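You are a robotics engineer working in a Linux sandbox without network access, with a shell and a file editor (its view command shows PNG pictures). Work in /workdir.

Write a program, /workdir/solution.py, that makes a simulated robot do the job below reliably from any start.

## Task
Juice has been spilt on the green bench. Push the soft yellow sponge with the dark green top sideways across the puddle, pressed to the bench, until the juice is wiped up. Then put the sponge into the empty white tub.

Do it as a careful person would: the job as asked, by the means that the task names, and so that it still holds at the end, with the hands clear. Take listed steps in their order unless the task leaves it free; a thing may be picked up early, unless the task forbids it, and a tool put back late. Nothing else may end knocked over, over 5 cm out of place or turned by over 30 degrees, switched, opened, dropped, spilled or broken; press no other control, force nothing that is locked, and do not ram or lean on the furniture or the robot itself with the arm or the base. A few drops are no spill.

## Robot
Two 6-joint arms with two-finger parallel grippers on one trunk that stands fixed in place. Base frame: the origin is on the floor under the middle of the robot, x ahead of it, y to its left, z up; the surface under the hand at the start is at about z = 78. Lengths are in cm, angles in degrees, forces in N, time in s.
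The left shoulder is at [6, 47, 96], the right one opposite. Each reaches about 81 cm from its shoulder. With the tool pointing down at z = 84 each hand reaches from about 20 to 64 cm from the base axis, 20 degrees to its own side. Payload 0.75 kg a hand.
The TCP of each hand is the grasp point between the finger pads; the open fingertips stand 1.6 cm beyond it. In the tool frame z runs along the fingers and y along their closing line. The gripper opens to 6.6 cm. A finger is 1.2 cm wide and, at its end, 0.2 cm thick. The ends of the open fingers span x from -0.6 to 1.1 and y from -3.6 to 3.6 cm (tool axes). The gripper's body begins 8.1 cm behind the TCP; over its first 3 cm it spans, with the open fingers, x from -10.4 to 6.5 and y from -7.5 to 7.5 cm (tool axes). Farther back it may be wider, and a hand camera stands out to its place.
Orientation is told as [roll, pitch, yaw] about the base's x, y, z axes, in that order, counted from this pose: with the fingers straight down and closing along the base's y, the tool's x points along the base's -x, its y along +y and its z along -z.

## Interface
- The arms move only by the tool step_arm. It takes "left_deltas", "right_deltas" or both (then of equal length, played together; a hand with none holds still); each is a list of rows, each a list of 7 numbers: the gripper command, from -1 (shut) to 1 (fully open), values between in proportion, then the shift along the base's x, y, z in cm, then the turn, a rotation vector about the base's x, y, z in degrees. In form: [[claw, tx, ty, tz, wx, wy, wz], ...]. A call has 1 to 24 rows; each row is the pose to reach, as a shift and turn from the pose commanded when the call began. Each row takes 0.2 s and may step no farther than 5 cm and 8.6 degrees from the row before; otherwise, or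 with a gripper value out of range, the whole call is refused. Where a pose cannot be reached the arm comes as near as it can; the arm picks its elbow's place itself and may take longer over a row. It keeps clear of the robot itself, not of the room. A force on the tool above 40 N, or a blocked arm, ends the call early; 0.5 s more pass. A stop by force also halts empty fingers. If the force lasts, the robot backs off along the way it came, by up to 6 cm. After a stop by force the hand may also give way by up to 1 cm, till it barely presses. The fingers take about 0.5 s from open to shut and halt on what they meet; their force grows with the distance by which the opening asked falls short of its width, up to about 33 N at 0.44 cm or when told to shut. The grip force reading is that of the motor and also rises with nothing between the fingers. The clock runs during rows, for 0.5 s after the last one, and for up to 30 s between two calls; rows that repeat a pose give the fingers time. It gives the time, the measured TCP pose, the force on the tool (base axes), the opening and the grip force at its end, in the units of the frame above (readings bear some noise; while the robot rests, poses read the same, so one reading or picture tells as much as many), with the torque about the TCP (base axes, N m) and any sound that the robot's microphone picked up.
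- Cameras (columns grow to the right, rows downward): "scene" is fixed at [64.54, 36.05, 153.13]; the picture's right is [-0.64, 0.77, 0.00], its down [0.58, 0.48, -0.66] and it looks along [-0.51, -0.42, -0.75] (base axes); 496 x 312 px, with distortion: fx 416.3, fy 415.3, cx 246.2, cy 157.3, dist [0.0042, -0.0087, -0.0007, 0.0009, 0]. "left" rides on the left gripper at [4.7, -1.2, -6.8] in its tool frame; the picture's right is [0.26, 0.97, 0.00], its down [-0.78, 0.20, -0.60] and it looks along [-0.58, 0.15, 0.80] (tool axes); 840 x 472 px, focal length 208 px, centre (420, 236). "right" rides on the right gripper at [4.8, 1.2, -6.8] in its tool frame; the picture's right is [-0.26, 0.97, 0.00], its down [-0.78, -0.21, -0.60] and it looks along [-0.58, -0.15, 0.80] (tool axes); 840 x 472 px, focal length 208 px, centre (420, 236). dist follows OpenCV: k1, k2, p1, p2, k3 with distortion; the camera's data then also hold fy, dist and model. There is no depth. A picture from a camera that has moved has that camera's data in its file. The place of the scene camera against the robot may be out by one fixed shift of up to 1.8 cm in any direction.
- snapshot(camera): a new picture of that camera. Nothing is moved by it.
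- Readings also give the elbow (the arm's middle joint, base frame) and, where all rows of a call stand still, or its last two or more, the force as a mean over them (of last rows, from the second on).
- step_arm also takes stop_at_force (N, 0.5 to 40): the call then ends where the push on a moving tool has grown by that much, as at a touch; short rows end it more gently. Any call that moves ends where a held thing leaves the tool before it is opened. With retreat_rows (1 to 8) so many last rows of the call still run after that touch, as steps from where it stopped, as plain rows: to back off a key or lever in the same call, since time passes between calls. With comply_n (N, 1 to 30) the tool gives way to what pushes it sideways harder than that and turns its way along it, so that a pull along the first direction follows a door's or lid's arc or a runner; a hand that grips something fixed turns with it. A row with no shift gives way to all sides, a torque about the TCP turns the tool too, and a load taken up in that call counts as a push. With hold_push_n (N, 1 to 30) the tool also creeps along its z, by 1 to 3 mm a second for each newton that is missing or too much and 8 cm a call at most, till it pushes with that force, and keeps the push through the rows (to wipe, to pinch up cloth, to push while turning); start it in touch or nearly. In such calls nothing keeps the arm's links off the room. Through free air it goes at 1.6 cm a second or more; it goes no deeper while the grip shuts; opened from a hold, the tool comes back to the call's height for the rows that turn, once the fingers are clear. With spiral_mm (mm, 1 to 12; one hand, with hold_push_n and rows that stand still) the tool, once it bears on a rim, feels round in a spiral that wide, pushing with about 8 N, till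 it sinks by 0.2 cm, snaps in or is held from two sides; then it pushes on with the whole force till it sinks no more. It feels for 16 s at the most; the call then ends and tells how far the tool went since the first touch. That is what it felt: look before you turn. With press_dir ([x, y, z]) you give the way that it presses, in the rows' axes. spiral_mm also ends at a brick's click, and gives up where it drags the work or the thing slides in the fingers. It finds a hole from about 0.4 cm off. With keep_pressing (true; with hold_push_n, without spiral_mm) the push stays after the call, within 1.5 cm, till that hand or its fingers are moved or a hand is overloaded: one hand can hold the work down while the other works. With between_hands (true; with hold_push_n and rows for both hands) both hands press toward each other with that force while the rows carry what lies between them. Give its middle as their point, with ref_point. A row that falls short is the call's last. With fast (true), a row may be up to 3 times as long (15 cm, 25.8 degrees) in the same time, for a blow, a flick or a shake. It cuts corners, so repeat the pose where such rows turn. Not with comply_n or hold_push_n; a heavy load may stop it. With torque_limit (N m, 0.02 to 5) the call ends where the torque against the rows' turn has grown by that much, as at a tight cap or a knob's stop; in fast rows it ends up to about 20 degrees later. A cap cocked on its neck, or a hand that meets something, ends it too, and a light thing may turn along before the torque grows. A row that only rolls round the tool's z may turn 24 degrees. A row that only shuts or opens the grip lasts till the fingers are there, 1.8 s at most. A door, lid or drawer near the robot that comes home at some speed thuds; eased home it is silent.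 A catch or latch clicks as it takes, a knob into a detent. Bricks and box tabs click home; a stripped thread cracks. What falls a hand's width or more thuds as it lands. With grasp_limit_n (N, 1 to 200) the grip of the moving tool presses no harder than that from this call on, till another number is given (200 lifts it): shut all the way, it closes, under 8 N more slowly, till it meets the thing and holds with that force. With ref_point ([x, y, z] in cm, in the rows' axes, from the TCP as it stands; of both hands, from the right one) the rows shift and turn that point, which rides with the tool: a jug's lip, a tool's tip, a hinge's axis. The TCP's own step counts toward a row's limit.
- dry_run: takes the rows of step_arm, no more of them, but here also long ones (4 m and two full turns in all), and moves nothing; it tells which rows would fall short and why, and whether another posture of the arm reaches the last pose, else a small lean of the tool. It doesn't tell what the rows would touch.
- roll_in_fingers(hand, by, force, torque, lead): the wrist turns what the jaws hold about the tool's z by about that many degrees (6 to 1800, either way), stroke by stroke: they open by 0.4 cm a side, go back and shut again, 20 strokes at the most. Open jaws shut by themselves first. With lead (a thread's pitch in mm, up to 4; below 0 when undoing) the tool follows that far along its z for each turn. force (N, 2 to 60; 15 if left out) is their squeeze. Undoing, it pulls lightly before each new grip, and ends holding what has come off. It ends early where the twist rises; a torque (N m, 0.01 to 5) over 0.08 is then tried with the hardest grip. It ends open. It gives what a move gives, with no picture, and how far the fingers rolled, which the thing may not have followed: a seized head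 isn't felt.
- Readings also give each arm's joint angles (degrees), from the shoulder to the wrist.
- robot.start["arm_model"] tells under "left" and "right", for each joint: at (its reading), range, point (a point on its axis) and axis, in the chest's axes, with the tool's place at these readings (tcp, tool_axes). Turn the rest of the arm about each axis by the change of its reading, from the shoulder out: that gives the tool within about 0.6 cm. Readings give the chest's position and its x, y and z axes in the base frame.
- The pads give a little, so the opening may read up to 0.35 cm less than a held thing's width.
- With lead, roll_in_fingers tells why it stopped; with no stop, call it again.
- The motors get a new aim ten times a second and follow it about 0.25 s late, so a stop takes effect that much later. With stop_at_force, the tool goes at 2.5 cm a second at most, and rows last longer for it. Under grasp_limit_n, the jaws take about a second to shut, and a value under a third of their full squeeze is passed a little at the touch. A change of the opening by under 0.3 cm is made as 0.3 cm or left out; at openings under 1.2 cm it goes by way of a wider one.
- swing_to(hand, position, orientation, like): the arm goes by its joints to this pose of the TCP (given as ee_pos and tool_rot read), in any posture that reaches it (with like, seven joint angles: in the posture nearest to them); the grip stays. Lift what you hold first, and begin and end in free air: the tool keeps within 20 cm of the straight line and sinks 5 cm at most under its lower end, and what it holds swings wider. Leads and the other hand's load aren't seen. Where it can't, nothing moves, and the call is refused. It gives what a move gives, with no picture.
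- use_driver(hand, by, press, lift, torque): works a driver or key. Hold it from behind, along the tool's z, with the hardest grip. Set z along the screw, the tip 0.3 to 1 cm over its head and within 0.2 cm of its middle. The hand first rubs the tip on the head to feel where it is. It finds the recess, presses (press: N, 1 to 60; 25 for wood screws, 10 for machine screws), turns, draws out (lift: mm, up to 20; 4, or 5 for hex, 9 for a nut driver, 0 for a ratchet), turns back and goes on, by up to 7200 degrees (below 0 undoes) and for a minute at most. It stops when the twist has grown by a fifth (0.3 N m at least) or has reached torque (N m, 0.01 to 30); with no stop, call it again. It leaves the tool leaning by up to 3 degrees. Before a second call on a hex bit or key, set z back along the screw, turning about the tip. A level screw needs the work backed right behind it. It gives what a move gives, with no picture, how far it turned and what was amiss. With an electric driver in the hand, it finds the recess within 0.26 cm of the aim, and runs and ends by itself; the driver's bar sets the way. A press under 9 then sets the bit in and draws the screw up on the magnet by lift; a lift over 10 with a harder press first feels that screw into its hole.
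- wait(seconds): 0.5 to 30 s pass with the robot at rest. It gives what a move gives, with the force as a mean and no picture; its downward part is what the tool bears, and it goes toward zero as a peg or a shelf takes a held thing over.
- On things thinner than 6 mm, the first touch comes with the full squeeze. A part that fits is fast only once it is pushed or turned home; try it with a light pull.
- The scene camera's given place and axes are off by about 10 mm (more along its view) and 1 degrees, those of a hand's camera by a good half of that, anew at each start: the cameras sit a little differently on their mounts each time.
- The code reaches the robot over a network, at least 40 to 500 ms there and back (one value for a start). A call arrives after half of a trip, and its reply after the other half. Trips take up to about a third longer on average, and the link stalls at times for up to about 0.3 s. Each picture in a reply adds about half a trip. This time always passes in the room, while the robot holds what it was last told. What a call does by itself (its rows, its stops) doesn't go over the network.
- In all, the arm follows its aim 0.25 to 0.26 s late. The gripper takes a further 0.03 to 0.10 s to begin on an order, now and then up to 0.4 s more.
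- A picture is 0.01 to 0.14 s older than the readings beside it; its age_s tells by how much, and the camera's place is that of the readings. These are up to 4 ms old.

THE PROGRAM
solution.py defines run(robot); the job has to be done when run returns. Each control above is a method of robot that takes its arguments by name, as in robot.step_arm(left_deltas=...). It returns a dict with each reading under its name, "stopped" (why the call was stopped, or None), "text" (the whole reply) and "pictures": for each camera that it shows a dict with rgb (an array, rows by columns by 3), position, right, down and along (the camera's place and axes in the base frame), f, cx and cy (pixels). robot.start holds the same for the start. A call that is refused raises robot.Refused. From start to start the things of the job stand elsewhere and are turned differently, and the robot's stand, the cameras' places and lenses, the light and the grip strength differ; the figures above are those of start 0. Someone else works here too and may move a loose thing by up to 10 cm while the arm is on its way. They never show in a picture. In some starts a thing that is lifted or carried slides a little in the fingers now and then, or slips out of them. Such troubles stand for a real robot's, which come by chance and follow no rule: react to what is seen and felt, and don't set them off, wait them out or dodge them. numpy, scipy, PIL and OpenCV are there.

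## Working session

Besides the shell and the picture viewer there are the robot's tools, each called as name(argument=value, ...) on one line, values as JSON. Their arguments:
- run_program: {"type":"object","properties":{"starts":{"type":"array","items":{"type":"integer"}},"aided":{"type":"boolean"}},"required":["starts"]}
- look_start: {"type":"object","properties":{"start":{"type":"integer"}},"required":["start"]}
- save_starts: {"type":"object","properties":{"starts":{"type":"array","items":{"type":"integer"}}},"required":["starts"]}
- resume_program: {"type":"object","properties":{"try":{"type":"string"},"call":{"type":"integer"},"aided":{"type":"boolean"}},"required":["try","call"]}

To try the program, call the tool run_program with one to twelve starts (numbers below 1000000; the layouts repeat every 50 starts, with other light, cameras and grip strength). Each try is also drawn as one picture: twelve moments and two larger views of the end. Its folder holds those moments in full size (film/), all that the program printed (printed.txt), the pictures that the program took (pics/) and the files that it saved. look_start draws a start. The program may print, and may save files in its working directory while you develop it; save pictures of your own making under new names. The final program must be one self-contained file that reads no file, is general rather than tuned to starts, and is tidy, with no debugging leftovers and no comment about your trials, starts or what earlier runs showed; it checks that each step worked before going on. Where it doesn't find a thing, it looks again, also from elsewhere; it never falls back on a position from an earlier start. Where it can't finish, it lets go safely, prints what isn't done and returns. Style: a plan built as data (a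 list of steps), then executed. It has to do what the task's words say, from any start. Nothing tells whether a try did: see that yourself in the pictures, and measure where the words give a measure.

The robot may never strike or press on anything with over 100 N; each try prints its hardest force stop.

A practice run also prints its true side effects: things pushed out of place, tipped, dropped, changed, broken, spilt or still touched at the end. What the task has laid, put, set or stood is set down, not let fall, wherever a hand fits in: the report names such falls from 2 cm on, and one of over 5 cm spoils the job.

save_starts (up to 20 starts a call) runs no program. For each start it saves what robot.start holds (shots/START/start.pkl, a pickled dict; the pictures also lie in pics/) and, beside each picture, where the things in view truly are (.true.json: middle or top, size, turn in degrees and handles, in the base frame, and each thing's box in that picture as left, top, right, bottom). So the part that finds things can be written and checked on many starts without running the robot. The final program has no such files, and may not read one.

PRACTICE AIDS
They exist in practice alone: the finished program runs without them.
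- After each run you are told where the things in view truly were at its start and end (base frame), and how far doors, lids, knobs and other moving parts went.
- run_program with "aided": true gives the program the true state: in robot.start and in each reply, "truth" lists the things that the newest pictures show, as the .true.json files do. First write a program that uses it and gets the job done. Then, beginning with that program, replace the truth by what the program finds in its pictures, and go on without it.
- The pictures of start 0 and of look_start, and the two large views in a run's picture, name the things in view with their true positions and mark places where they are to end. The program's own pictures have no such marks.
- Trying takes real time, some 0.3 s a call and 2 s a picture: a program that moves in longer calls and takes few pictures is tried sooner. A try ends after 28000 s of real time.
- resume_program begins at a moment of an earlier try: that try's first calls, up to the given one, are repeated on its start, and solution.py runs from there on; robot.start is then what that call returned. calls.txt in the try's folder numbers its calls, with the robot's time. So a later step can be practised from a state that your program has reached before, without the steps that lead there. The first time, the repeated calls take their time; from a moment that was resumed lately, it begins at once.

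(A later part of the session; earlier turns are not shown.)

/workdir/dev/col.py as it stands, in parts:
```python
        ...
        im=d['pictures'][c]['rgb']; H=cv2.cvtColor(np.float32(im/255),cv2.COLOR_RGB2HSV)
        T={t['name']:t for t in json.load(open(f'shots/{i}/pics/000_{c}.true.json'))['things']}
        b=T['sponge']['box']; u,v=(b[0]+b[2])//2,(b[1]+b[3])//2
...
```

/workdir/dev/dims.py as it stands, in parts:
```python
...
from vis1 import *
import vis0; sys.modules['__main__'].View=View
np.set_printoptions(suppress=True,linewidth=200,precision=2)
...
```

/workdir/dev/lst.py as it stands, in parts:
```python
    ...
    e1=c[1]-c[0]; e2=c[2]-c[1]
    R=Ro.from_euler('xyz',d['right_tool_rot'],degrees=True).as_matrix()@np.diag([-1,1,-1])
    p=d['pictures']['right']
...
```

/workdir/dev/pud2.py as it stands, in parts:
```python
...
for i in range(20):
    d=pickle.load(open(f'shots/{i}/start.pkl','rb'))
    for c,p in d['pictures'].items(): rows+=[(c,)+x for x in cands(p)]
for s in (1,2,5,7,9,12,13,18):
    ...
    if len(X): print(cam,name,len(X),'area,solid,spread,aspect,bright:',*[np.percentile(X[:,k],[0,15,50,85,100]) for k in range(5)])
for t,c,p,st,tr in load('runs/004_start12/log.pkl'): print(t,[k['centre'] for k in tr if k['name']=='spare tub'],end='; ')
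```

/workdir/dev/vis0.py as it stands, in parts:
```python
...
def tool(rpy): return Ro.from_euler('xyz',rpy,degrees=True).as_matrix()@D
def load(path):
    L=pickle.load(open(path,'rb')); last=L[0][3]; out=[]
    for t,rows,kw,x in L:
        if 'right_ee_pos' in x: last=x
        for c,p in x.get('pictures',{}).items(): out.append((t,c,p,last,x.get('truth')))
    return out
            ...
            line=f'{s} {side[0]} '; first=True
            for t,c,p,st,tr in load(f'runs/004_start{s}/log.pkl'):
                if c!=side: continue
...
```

```bash
cd /workdir; mkdir -p src; cat > src/a_see.py <<'E'
"""Wipe the spilt juice up with the sponge, then put the sponge into the white tub.

The right hand takes the sponge, wipes, and sets it down where both arms reach.
The left hand takes it from there to the tub. Lengths are in cm, angles in degrees.
"""
from dataclasses import dataclass

import cv2
import numpy as np
from scipy.ndimage import distance_transform_edt, map_coordinates
from scipy.optimize import least_squares
from scipy.spatial.transform import Rotation

BENCH_Z = 78.0
CELL = 0.5                      # raster over the part of the bench that the arms can work on
GRID = np.stack(np.meshgrid(np.arange(12, 72, CELL), np.arange(-56, 56, CELL), indexing="ij"), -1)

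FINGER_TIP = 1.6                # how far the fingertips stand beyond the TCP
FULL_OPENING = 6.6
TOOL_DOWN = np.diag([-1.0, 1.0, -1.0])


class Trouble(Exception):
    """A step did not work."""


# ---------------------------------------------------------------- geometry

def unit(vector):
    return vector / np.linalg.norm(vector)


def heading(yaw):
    return np.array([np.cos(np.radians(yaw)), np.sin(np.radians(yaw))])


def bearing(vector):
    return np.degrees(np.arctan2(vector[1], vector[0]))


def wrap(angle, period=360.0):
    return (angle + period / 2) % period - period / 2


def turn(rotation_vector):
    return Rotation.from_rotvec(rotation_vector, degrees=True).as_matrix()


def turn_between(first, second):
    return Rotation.from_matrix(second @ first.T).as_rotvec(degrees=True)


def make_pose(xy, z, yaw, lean=0.0, roll=0.0):
    """A hand pose. Lean tips the fingers toward the yaw's heading, roll about that heading."""
    return np.array([xy[0], xy[1], z, yaw, lean, roll], float)


def at_height(pose, z):
    return make_pose(pose[:2], z, *pose[3:])


def tool_axes(pose):
    return Rotation.from_euler("ZXY", [pose[3], pose[5], -pose[4]], degrees=True).as_matrix() @ TOOL_DOWN


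def cell_values(raster, points):
    """The values of a raster on GRID at bench points."""
    index = (np.asarray(points) - GRID[0, 0]) / CELL
    return map_coordinates(raster, [index[..., 0], index[..., 1]], order=1)


@dataclass(frozen=True)
class Shape:
    """A thing whose outline from above is a rounded rectangle."""
    name: str
    length: float
    width: float
    corner: float
    top: float                  # height of the outline over the bench
    skirt: float                # how far the outline's colour reaches down the sides

    def distance(self, points, xy, yaw):
        """Signed distance of points from the outline, below 0 inside."""
        axes = np.array([heading(yaw), heading(yaw + 90)])
        over = np.abs((points - xy) @ axes.T) - [self.length / 2 - self.corner, self.width / 2 - self.corner]
        return np.linalg.norm(over.clip(0), axis=-1) + over.max(-1).clip(None, 0) - self.corner


SPONGE = Shape("sponge", 9.4, 6.4, 0.8, 3.2, 0.6)
TUB = Shape("white tub", 16.6, 12.55, 2.6, 5.45, 0.6)


@dataclass
class Sighting:
    """Where a thing was seen, and what its outline tells about the hand that saw it."""
    xy: np.ndarray
    yaw: float
    coverage: float             # share of the outline that was seen
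    tilt: np.ndarray
    rise: float

    def agrees(self, other, distance, angle):
        return np.linalg.norm(self.xy - other.xy) < distance and abs(wrap(self.yaw - other.yaw, 180)) < angle


# ---------------------------------------------------------------- seeing

def grow(mask, pixels):
    return cv2.dilate(np.uint8(mask), np.ones((2 * pixels + 1,) * 2, np.uint8)) > 0


def without_specks(mask):
    return cv2.morphologyEx(np.uint8(mask), cv2.MORPH_OPEN, np.ones((3, 3), np.uint8)) > 0


def contours(mask):
    return [c[:, 0] for c in cv2.findContours(np.uint8(mask), cv2.RETR_EXTERNAL, cv2.CHAIN_APPROX_NONE)[0]]


class View:
    """One picture, sorted into colours that are judged against the bench's own."""

    def __init__(self, picture, hand=None):
        self.hand = hand
        self.focal = np.array([picture["f"], picture.get("fy", picture["f"])])
        self.centre = np.array([picture["cx"], picture["cy"]])
        self.position = np.array(picture["position"], float)
        self.axes = np.array([picture["right"], picture["down"], picture["along"]]).T
        if hand:
            self.tcp, self.tool = hand.read_tool()
        smooth = cv2.GaussianBlur(np.float32(picture["rgb"]) / 255, (0, 0), 0.8)
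        hue, self.saturation, self.value = cv2.split(cv2.cvtColor(smooth, cv2.COLOR_RGB2HSV))
        teal = (hue > 150) & (hue < 185) & (self.saturation > 0.4) & (self.value > 0.15)
        bench_hue, bench_value = (np.median(hue[teal]), np.median(self.value[teal])) if teal.any() else (169, 0.4)
        light = self.value / bench_value
        coloured = self.saturation * light > 0.12
        self.robot = ~coloured & (light < 1.1)
        self.black = ~coloured & (light < 0.62)
        self.bench = coloured & (hue > bench_hue - 19) & (hue < bench_hue + 14) & (light < 1.9)
        self.green = without_specks(coloured & (hue > bench_hue - 54) & (hue <= bench_hue - 19))
        self.yellow = coloured & (hue >= 43) & (hue < 75) & (self.saturation > 0.3)
        self.orange = (hue > 15) & (hue < 43) & (self.saturation > 0.25) & (light > 0.6)
        self.white = (self.saturation < 0.27) & (light > 1.2) & ~self.bench

    def camera(self, tilt=None, rise=None):
        """The camera's true place and axes, given the errors of the hand that carries it."""
        if not self.hand:
            return self.position, self.axes
        error = self.hand.error(self.tcp, tilt)
        arm = self.position + self.tool @ self.hand.mount - self.tcp
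        return self.tcp + [0, 0, self.hand.rise if rise is None else rise] + error @ arm, error @ self.axes

    def on_plane(self, pixels, height, tilt=None, rise=None):
        """Where the pixels' rays meet the plane at this height over the bench, and how far off."""
        position, axes = self.camera(tilt, rise)
        rays = np.c_[(pixels - self.centre) / self.focal, np.ones(len(pixels))] @ axes.T
        depth = (BENCH_Z + height - position[2]) / np.minimum(rays[:, 2], -1e-3)
        return position[:2] + depth[:, None] * rays[:, :2], depth

    def from_above(self, mask, height=0.0):
        """A mask redrawn on GRID, as if all of it lay at this height over the bench."""
        position, axes = self.camera()
        local = (np.dstack([GRID, np.full(GRID.shape[:2], BENCH_Z + height)]) - position) @ axes
        pixels = np.float32(self.centre + self.focal * local[..., :2] / np.maximum(local[..., 2:], 1e-3))
        pixels[local[..., 2] < 1] = -9
        return cv2.remap(np.float32(mask), pixels.clip(-9, 9999), None, cv2.INTER_LINEAR)

    def find(self, shape):
        """The sponge or the tub: matched roughly from above, then fitted to its edge."""
        if shape is SPONGE:
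            body, beside = self.green, self.bench | self.yellow | self.white
        else:
            body, beside = self.white, self.bench
        evidence = self.from_above(body, shape.top) - self.from_above(beside & ~body, shape.top)
        rough = self.match(evidence, shape)
        if rough is None:
            return None
        usable = grow(without_specks(beside & ~body), 3) & ~grow(without_specks(self.black), 3)
        usable[:2] = usable[-2:] = usable[:, :2] = usable[:, -2:] = False
        edge = np.concatenate(contours(body))
        return self.fit(edge[usable[edge[:, 1], edge[:, 0]]], shape, *rough)

    @staticmethod
    def match(evidence, shape):
        """The place and yaw at which the evidence is for the thing inside its outline, against it around."""
        span = int(np.hypot(shape.length, shape.width) / 2 / CELL) + 4
        offsets = CELL * (np.indices((2 * span + 1,) * 2).transpose(1, 2, 0) - span)
        best, rough = 0.2, None
        for yaw in range(0, 180, 9):
            distance = shape.distance(offsets, np.zeros(2), yaw)
            inside, around = distance < -0.2, (distance > 0.4) & (distance < 2.0)
            scores = []
            for zone, sign in ((inside, 1), (around, -1)):
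                vote = sign * evidence
                scores.append(cv2.filter2D(np.where(vote > 0, vote, 2 * vote), -1, np.float32(zone / zone.sum()),
                                           borderType=cv2.BORDER_CONSTANT))
            score = np.minimum((scores[0] + scores[1]) / 2, 2 * np.minimum(*scores))
            if score.max() > best:
                best, rough = score.max(), (GRID.reshape(-1, 2)[score.argmax()], float(yaw))
        return rough

    def fit(self, edge, shape, xy, yaw):
        """Fit the outline to edge pixels; its known size also tells the hand's tilt and height."""
        known = np.r_[self.hand.tilt, self.hand.rise] if self.hand else np.zeros(3)
        doubt = self.hand.doubt if self.hand else np.ones(3)

        def misses(guess, pixels):
            layers = []
            for height in (shape.top, shape.top - shape.skirt):
                points, depth = self.on_plane(pixels, height, guess[3:5], guess[5])
                layers.append(shape.distance(points, guess[:2], guess[2]) * self.focal[0] / depth)
            return np.minimum(*layers) + 0.5

        def cost(guess, pixels, scale):
            miss = misses(guess, pixels)
            tempered = np.sign(miss) * scale * np.sqrt(np.log1p((miss / scale) ** 2))
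            return np.r_[tempered * np.sqrt(60 / len(pixels)), (guess[3:] - known) / doubt]

        guess = np.r_[xy, yaw, known]
        for gate, scale in ((1.5, 4.0), (0.6, 1.2)):
            points, _ = self.on_plane(edge, shape.top, guess[3:5], guess[5])
            near = edge[np.abs(shape.distance(points, guess[:2], guess[2])) < gate]
            if len(near) < 25:
                return None
            guess = least_squares(cost, guess, args=(near[::1 + len(near) // 250], scale), max_nfev=25).x
        points, _ = self.on_plane(near[np.abs(misses(guess, near)) < 2], shape.top, guess[3:5], guess[5])
        coverage = len(np.unique(bearing((points - guess[:2]).T) // 10)) / 36
        if coverage < 0.33:
            return None
        return Sighting(guess[:2], guess[2], coverage, guess[3:5], guess[5])

    def juice(self):
        """Outlines on the bench of the orange patches, largest first, each with whether it is evenly lit."""
        patches = []
        for contour in contours(cv2.morphologyEx(np.uint8(self.orange), cv2.MORPH_CLOSE, np.ones((5, 5), np.uint8))):
            outline, _ = self.on_plane(contour, 0.1)
            if len(contour) < 6 or (outline < GRID[0, 0]).any() or (outline > GRID[-1, -1]).any():
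                continue
            filled = cv2.fillPoly(np.zeros(self.orange.shape, np.uint8), [contour], 1)
            core = (cv2.erode(filled, np.ones((3, 3), np.uint8)) > 0) & (self.saturation > 0.4)
            low, middle, high = np.percentile(self.value[core], [10, 50, 90]) if core.any() else (0, 1, 1)
            hidden = grow(filled, 3) & self.black
            whole = not hidden.any() and not (filled[[0, -1]].any() or filled[:, [0, -1]].any())
            patches.append(Patch(outline, cv2.contourArea(np.float32(outline)), high - low < 0.27 * middle, whole))
        return sorted(patches, key=lambda patch: -patch.area)

    def puddle(self):
        return next((patch for patch in self.juice() if patch.smooth and patch.area > 5), None)

    def mount_shift(self):
        """How far the camera sits from its given place, told by the open fingertips, or None."""
        corners = np.array([[0.6, side * FULL_OPENING / 2, FINGER_TIP] for side in (-1, 1)])

        def project(points, shift):
            local = ((np.asarray(points) - shift) @ self.tool.T + self.tcp - self.position) @ self.axes
            return self.centre + self.focal * local[:, :2] / local[:, 2:]

        seen = []
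        for corner in corners:
            rim = [0.3, 0.7 * np.sign(corner[1]), -1]
            tip, on_end, on_rim = project([corner, corner - [1, 0, 0], corner + rim], np.zeros(3))
            end, rim = unit(on_end - tip), unit(on_rim - tip)
            window = cv2.circle(np.zeros(self.black.shape, np.uint8), tuple(int(c) for c in tip), 60, 1, -1)
            blobs = contours(without_specks(window & self.black))
            if not blobs:
                return None
            finger = max(blobs, key=cv2.contourArea)
            tip = finger[np.argmin(finger @ (end + rim))]
            lines = [self.dark_edge(tip, end, -rim, np.arange(2, 12)), self.dark_edge(tip, rim, -end, np.arange(4, 26))]
            seen.append(np.linalg.lstsq(*map(np.array, zip(*lines)), rcond=None)[0])
        result = least_squares(lambda shift: (project(corners, shift) - seen).ravel(), np.zeros(3))
        return result.x if np.abs(result.fun).max() < 2 and np.abs(result.x).max() < 2 else None

    def dark_edge(self, start, along, outward, steps):
        """The line (normal, offset) at which a finger's edge gives way to the lighter background."""
        across = np.arange(-6, 6.1, 0.5)
        for _ in range(2):
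            normal = np.array([-along[1], along[0]])
            normal *= np.sign(normal @ outward)
            samples = start + steps[:, None, None] * along + across[None, :, None] * normal
            rising = np.diff(map_coordinates(self.value, [samples[..., 1], samples[..., 0]], order=1))
            weight = (rising - 0.6 * rising.max(1, keepdims=True)).clip(0) + 1e-9
            offsets = weight @ (across[1:] - 0.25) / weight.sum(1)
            slope, offset = np.polyfit(steps, offsets, 1) if len(steps) > 15 else (0, np.median(offsets))
            start, along = start + offset * normal, unit(along + slope * normal)
        return normal, normal @ start


@dataclass
class Patch:
    """An orange patch on the bench."""
    outline: np.ndarray
    area: float
    smooth: bool                # evenly lit, as a liquid is and wood is not
    whole: bool                 # not cut by the picture's border or a finger

    @property
    def xy(self):
        return (self.outline.min(0) + self.outline.max(0)) / 2


E
cat > src/b_move.py <<'E'
# ---------------------------------------------------------------- moving

JOINTS = [0, 1, 3, 4, 5, 6]     # the readings' third joint is fixed
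SLACK = np.array([0.15, 0.8, 0.45, 0.3, 0.3, 0.2])   # how far friction keeps each joint behind its aim
WRIST_LENGTH = 20.0
WRIST_REACH = 58.0              # from the shoulder, with the elbow still bent
MOST_ROWS = 20


class Hand:
    """One arm. It is sent to true poses; what it has learnt about its own errors is taken off."""

    def __init__(self, robot, side, readings):
        self.robot, self.side, self.readings = robot, side, readings
        model, chest = robot.start["arm_model"][side], np.array(robot.start["chest position"])
        self.model_angles = np.array(model["at"])[JOINTS]
        self.model_points = np.array(model["point"])[JOINTS] + chest
        self.model_axes = np.array(model["axis"])[JOINTS]
        self.model_tool = np.array(model["tcp"]) + chest, np.array(model["tool_axes"]).T
        self.shoulder = self.model_points[1]
        self.opening = FULL_OPENING
        self.drag = np.zeros(6)                 # the side, -1 to 1, on which each joint's slack is taken up
        self.mount, self.mount_shifts = np.zeros(3), []
        self.tilt, self.rise = np.zeros(2), 0.0
        self.doubt = np.array([4.0, 4.0, 0.6])  # of tilt and rise

    def read(self, name):
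        return self.readings[f"{self.side}_{name}"]

    def read_tool(self):
        axes = Rotation.from_euler("xyz", self.read("tool_rot"), degrees=True).as_matrix() @ TOOL_DOWN
        return np.array(self.read("ee_pos")), axes

    def azimuth(self, point):
        return bearing(point[:2] - self.shoulder[:2])

    def error(self, point, tilt=None):
        """The turn from the read to the true tool. It goes round with the arm."""
        tilt, azimuth = self.tilt if tilt is None else tilt, self.azimuth(point)
        return turn(np.r_[tilt[0] * heading(azimuth) + tilt[1] * heading(azimuth + 90), 0])

    @property
    def pose(self):
        tcp, axes = self.read_tool()
        yaw, roll, pitch = Rotation.from_matrix(self.error(tcp) @ axes @ TOOL_DOWN).as_euler("ZXY", degrees=True)
        return make_pose(tcp, tcp[2] + self.rise, self.azimuth(tcp) + wrap(yaw - self.azimuth(tcp)), -pitch, roll)

    def reaches(self, pose, spare=0.0):
        wrist = pose[:3] - WRIST_LENGTH * tool_axes(pose)[:, 2]
        return (np.linalg.norm(wrist - self.shoulder) < WRIST_REACH - spare
                and abs(pose[3] - self.azimuth(pose)) < 150)

    def view(self, picture=None):
        view = View(picture or self.robot.snapshot(camera=self.side)["pictures"][self.side], self)
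        if self.opening == FULL_OPENING and len(self.mount_shifts) < 5:
            shift = view.mount_shift()
            if shift is not None:
                self.mount_shifts.append(shift)
                self.mount = np.median(self.mount_shifts, 0)
        return view

    def learn(self, sighting):
        """Take over the tilt and height errors from a thing whose outline was well seen."""
        if sighting.coverage > 0.7:
            self.tilt, self.rise = sighting.tilt, sighting.rise
            self.doubt = np.array([1.5, 1.5, 0.4])

    def kinematics(self, angles):
        """The tool's place and axes at these joint angles, and its Jacobian per degree."""
        axes, origin, joints = np.eye(3), np.zeros(3), []
        for point, axis, change in zip(self.model_points, self.model_axes, angles - self.model_angles):
            joints.append((axes @ point + origin, axes @ axis))
            turned = axes @ turn(axis * change)
            axes, origin = turned, origin + (axes - turned) @ point
        tcp = axes @ self.model_tool[0] + origin
        points, directions = map(np.array, zip(*joints))
        return tcp, axes @ self.model_tool[1], np.c_[np.radians(np.cross(directions, tcp - points)), directions].T

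    def joints_for(self, tcp, axes, angles):
        weight = np.array([1, 1, 1, 0.35, 0.35, 0.35])
        for _ in range(4):
            at, at_axes, jacobian = self.kinematics(angles)
            weighted, miss = weight[:, None] * jacobian, weight * np.r_[tcp - at, turn_between(at_axes, axes)]
            angles = angles + np.linalg.solve(weighted.T @ weighted + 1e-3 * np.eye(6), weighted.T @ miss)
        return angles, jacobian

    def follow(self, waypoints, step=3.0, **options):
        """Go through the poses. In free air, each row leads the joints by their slack."""
        poses = [self.pose]
        for goal in waypoints:
            change = goal - poses[-1]
            count = max(1, int(np.ceil(max(np.linalg.norm(change[:3]) / step, np.linalg.norm(change[3:]) / 7))))
            poses += list(np.linspace(poses[-1], goal, count + 1)[1:])
        angles, aims = np.array(self.read("joint angles"))[JOINTS], []
        for pose in poses:
            tcp, axes = pose[:3] - [0, 0, self.rise], self.error(pose).T @ tool_axes(pose)
            reached, jacobian = self.joints_for(tcp, axes, angles)
            if aims and "hold_push_n" not in options:
                self.drag += (np.sign(reached - angles) - self.drag) * np.minimum(1, np.abs(reached - angles) / 0.3)
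            angles, lead = reached, jacobian @ (SLACK * self.drag)
            aim = tcp + lead[:3], turn(lead[3:]) @ axes
            if aims:
                shift, swing = aim[0] - aims[-1][0], turn_between(aims[-1][1], aim[1])
                if np.linalg.norm(shift) > 4.9 or np.linalg.norm(swing) > 8.5:
                    aims.append((aim[0] - shift / 2, turn(-swing / 2) @ aim[1]))
            aims.append(aim)
        for first in range(0, len(aims) - 1, MOST_ROWS):
            tcp, axes = aims[first]
            self.send([np.r_[aim[0] - tcp, turn_between(axes, aim[1])] for aim in aims[first + 1:first + 1 + MOST_ROWS]],
                      **options)

    def go(self, pose, tolerance=1.5, step=3.0, via=()):
        self.follow([*via, pose], step)
        for _ in range(2):
            if np.linalg.norm(self.pose[:3] - pose[:3]) > tolerance:
                self.follow([pose], step)
        if np.linalg.norm(self.pose[:3] - pose[:3]) > tolerance + 1.5:
            raise Trouble(f"the {self.side} hand did not get where it was sent")

    def set_opening(self, opening):
        """Open or shut gradually: the sponge is soft, so the opening sets the squeeze."""
        openings = np.linspace(self.opening, opening, 4)[1:]
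        self.opening = opening
        self.send([np.zeros(6)] * 3, openings)

    def send(self, moves, openings=None, **options):
        openings = [self.opening] * len(moves) if openings is None else openings
        rows = [[float(2 * opening / FULL_OPENING - 1), *map(float, move)] for opening, move in zip(openings, moves)]
        try:
            reply = self.robot.step_arm(**{f"{self.side}_deltas": rows}, **options)
        except self.robot.Refused as refusal:
            raise Trouble(f"a move was refused ({refusal})") from refusal
        self.readings.update(reply)
        if reply["stopped"]:
            raise Trouble(f"a move was stopped ({reply['stopped']})")


E
cat > dev/tsee.py <<'E'
import sys,pickle,json,time,glob,numpy as np
exec(open('src/a_see.py').read()+open('src/b_move.py').read())
np.set_printoptions(suppress=True,linewidth=200,precision=1)
class R: pass
def truth(T,shape):
    if shape is TUB: o=T['spare tub']; return np.array(o['centre'][:2]),o['yaw']
    o=T['sponge']; cc=np.array(o['corners'])[:,:2]; e=max([cc[1]-cc[0]+cc[2]-cc[3],cc[2]-cc[1]+cc[3]-cc[0]],key=np.linalg.norm); return np.array(o['centre'][:2]),bearing(e)
def rep(v,T):
    o=''
    for sh in (SPONGE,TUB):
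        s=v.find(sh); xy,yaw=truth(T,sh)
        o+=' %-18s'%('-' if s is None else '%.1f/%.0f c%.1f%s'%(np.linalg.norm(s.xy-xy),wrap(s.yaw-yaw,180),s.coverage,'!!' if np.linalg.norm(s.xy-xy)>5 else ''))
    p=v.puddle(); return o+('%-14s'%('-' if p is None else '%.0f,%.0f %s'%(*p.xy,'w' if p.whole else '')))
if __name__=='__main__':
  t0=time.time()
  for i in range(20):
    r=R(); r.start=d=pickle.load(open(f'shots/{i}/start.pkl','rb')); T={}
    for c in d['pictures']: T.update({t['name']:t for t in json.load(open(f'shots/{i}/pics/000_{c}.true.json'))['things']})
    H={s:Hand(r,s,d) for s in('left','right')}
    print('%2d'%i,'|'.join(rep(v,T) for v in (View(d['pictures']['scene']),H['right'].view(d['pictures']['right']),H['left'].view(d['pictures']['left']))))
  print((time.time()-t0)/60)
E
python3 dev/tsee.py
```

```text
 0  0.2/-1 c0.6        1.2/-0 c0.8       47,-3 w       | 1.1/2 c0.8         48.1/73 c0.4!!    46,-3         | 2.9/-6 c1.0        1.5/-6 c1.0       44,-3         
 1  0.9/2 c1.0         0.7/0 c1.0        47,-3 w       | 4.0/-1 c0.9        1.8/-1 c0.9       48,-4 w       | 1.7/2 c0.3         0.9/1 c0.9        46,0 w        
 2  0.7/2 c0.6         0.6/1 c0.8        45,2 w        | 1.9/3 c0.6         -                 45,3          | 3.9/3 c1.0         0.2/3 c0.8        -             
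 3  1.2/2 c1.0         0.5/0 c1.0        47,-2 w       | 0.7/-1 c0.9        -                 46,-2 w       | 0.6/-1 c0.4        0.6/-1 c1.0       45,-4         
 4  2.6/0 c0.8         2.4/0 c1.0        45,-1 w       | 1.3/0 c0.8         1.3/0 c1.0        46,-4         | 1.4/1 c1.0         1.1/1 c0.9        -             
 5  -                  1.7/-1 c0.5       47,-7 w       | 2.9/3 c0.9         1.9/4 c0.6        43,-7         | 3.6/-1 c1.0        1.4/-0 c0.9       49,-4         
 6  1.4/0 c1.0         1.7/-1 c0.9       48,-9 w       | 1.9/0 c0.8         1.7/0 c0.9        48,-10        | -                  0.1/-3 c1.0       42,-8         
 7  0.5/1 c0.7         0.6/-2 c0.8       51,-2 w       | 1.8/-4 c1.0        46.7/38 c0.4!!    -             | 0.6/1 c0.6         0.7/-1 c0.9       51,-1         
 8  1.5/3 c1.0         1.7/-0 c0.6       52,-7 w       | 2.7/-2 c1.0        1.0/-2 c0.9       52,-9         | 2.2/-4 c1.0        1.1/-3 c0.9       50,-12        
 9  2.7/1 c0.6         3.2/1 c0.4        44,-5 w       | 2.7/-1 c0.9        0.9/-1 c0.4       43,-2         | 0.8/-0 c1.0        1.4/-0 c0.7       45,-1         
10  1.9/-1 c0.8        1.7/-0 c1.0       44,-7 w       | 3.0/-2 c1.0        1.5/-1 c1.0       45,-9 w       | 2.0/1 c1.0         1.1/2 c1.0        44,-9         
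11  3.0/-1 c0.7        3.7/1 c0.5        49,-10 w      | 2.4/-1 c0.8        -                 45,-9         | 4.9/4 c0.9         1.5/6 c0.9        -             
12  3.8/-1 c0.6        3.1/0 c0.9        49,-10 w      | 1.3/-5 c0.9        -                 54,-7 w       | 3.4/-87 c0.4       0.4/2 c1.0        -             
13  3.1/0 c0.8         3.8/-2 c0.6       48,0 w        | 0.2/2 c1.0         0.7/2 c0.5        46,-4         | 2.8/2 c1.0         0.5/2 c1.0        46,-3 w       
14  0.8/-3 c0.7        1.2/-1 c0.7       47,-8 w       | 0.9/-3 c1.0        1.8/-2 c0.6       46,-9         | 2.1/1 c1.0         0.8/2 c1.0        -             
15  1.9/0 c1.0         1.8/-0 c0.6       47,-4         | 1.1/-0 c0.8        1.3/-1 c0.7       46,-4         | 2.6/-2 c1.0        1.4/-1 c1.0       -             
16  0.9/-1 c0.7        1.2/-1 c0.7       46,-7 w       | 2.6/-3 c1.0        2.2/-4 c0.9       45,-6         | 1.2/-1 c1.0        1.1/-1 c1.0       47,-6         
17  2.6/1 c1.0         2.9/1 c0.9        46,-0 w       | 1.5/-5 c1.0        -                 47,-4         | 1.7/-2 c1.0        1.0/-0 c0.9       46,-3         
18  4.1/1 c0.6         4.1/-1 c1.0       44,-0 w       | 1.3/3 c1.0         2.3/3 c0.9        43,-1         | 1.1/0 c0.4         1.2/0 c1.0        45,-3         
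19  0.9/-1 c0.8        1.9/-0 c0.7       47,-4 w       | 3.4/-2 c1.0        -                 45,-2         | 2.0/-4 c0.8        1.4/-4 c0.9       45,-4         
0.22441795667012532
```

```bash
cd /workdir; cat > dev/tsee2.py <<'E'
import sys; sys.path.insert(0,'dev')
from tsee import *
import tsee
from vis0 import load
def go(skirt,verbose):
  tsee.SPONGE=Shape("sponge",9.4,6.4,.8,3.2,skirt); errs=[]
  for s in (1,2,5,7,9,12,13,18):
    A=load(f'runs/004_start{s}/log.pkl'); r=R(); r.start=A[0][3]; rd=dict(r.start); H={k:Hand(r,k,rd) for k in('left','right')}; T={}; line=''
    for t,c,p,st,tr in A:
        T.update({k['name']:k for k in tr or []}); rd.update(st)
        if c=='scene': continue
        v=H[c].view(p)
        if t not in('hi','lo','tubhi','tublo') or (not verbose and c=='left'): continue
        sh=tsee.SPONGE if c=='right' else TUB; g=v.find(sh); xy,yaw=truth(T,sh)
        if g is None: line+=f' {t} NONE'; continue
        line+=f' |{t} {g.xy-xy} {wrap(g.yaw-yaw,180):.0f} c{g.coverage:.1f} {g.tilt} {g.rise:.1f}'
        if c=='right': errs.append([(g.xy-xy)@heading(st['right_tool_rot'][2]),g.rise,*g.tilt])
    if verbose: print(s,line)
  e=np.array(errs); print(skirt,'hi',np.round(e[::2].mean(0),2).tolist(),'lo',np.round(e[1::2].mean(0),2).tolist(),'diff',np.round(np.abs(e[::2]-e[1::2]).mean(0),2).tolist())
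for k in(0.3,0.6,0.9,1.2): go(k,k==0.9)
E
python3 dev/tsee2.py
```

```text
0.3 hi [0.58, -0.25, -0.53, -1.62] lo [0.27, -0.1, -0.77, -0.75] diff [0.31, 0.15, 0.53, 0.86]
0.6 hi [0.71, -0.24, -0.29, -1.93] lo [0.37, -0.1, -0.55, -1.09] diff [0.34, 0.15, 0.57, 0.83]
1  |hi [0.9 1. ] 1 c1.0 [ 2.8 -3.7] -0.1 |lo [0.3 1. ] 2 c1.0 [ 3. -2.] 0.2 |tubhi [0.  0.4] -0 c0.8 [-2.5 -2.3] 0.3 |tublo [0.  0.1] -0 c0.7 [-2.8 -2.4] 0.4
2  |hi [-0.5  0.9] 2 c1.0 [4.  1.1] 0.1 |lo [-0.4  0.5] 3 c1.0 [3.2 1.1] 0.1 |tubhi [ 0.7 -0.1] 2 c0.8 [-0.4  0.2] 0.6 |tublo [ 0.6 -0.2] 1 c0.7 [-0.2  0.4] 0.4
5  |hi [ 0.3 -0.2] 0 c0.8 [-2.1 -3.9] -0.1 |lo [ 0.4 -0.6] -0 c0.9 [-1.8 -3.4] 0.0 |tubhi [ 0.4 -0.3] -1 c1.0 [-4.5 -1.8] 0.5 |tublo [ 0.3 -0.1] -2 c0.9 [-3.8 -1.1] 0.6
7  |hi [0.8 0.4] -5 c1.0 [-3.4 -3.3] -0.3 |lo [0.5 0.1] -5 c1.0 [-2.8 -2.1] -0.2 |tubhi [-0.2  0. ] -0 c1.0 [ 1.5 -0.5] 0.6 |tublo [-0.2 -0.2] -0 c0.7 [ 0.9 -0.8] 0.3
9  |hi [-0.1  0.8] -3 c0.9 [-0.4  0. ] -0.7 |lo [0.1 0.3] -4 c1.0 [-1.4  0.5] -0.5 |tubhi [0.5 0.6] -1 c0.8 [ 0.2 -2.8] 0.2 |tublo [0.5 0.1] 1 c0.6 [-0.8 -4.5] 0.2
12  |hi [0.7 0.4] -7 c0.9 [-4.  -3.9] -0.2 |lo [0.6 0. ] -7 c1.0 [-4.2 -2.9] -0.0 |tubhi [ 0.4 -0.4] 1 c1.0 [2.6 3.4] -0.6 |tublo [ 0.8 -1.1] 3 c0.8 [3.1 1.1] 0.4
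13  |hi [-0.1  0.8] 3 c1.0 [ 3.8 -3. ] -0.0 |lo [-0.   0.4] 3 c1.0 [ 2.9 -2.3] 0.1 |tubhi [-0.2 -0.8] 3 c1.0 [1.  0.5] 0.3 |tublo [-0.1 -0.5] 3 c0.9 [1.2 1.1] 0.2
18  |hi [-0.1  1. ] 0 c1.0 [-0.8 -1.1] -0.6 |lo [0.3 0.4] -1 c1.0 [-1.4 -0.1] -0.4 |tubhi [0.1 0.2] 0 c1.0 [ 2.2 -1. ] 0.4 |tublo [0. 0.] 1 c0.8 [ 1.6 -1.2] 0.2
0.9 hi [0.85, -0.24, 0.0, -2.22] lo [0.48, -0.09, -0.32, -1.4] diff [0.39, 0.15, 0.6, 0.82]
1.2 hi [0.99, -0.23, 0.3, -2.5] lo [0.59, -0.07, -0.09, -1.7] diff [0.44, 0.16, 0.67, 0.83]
```

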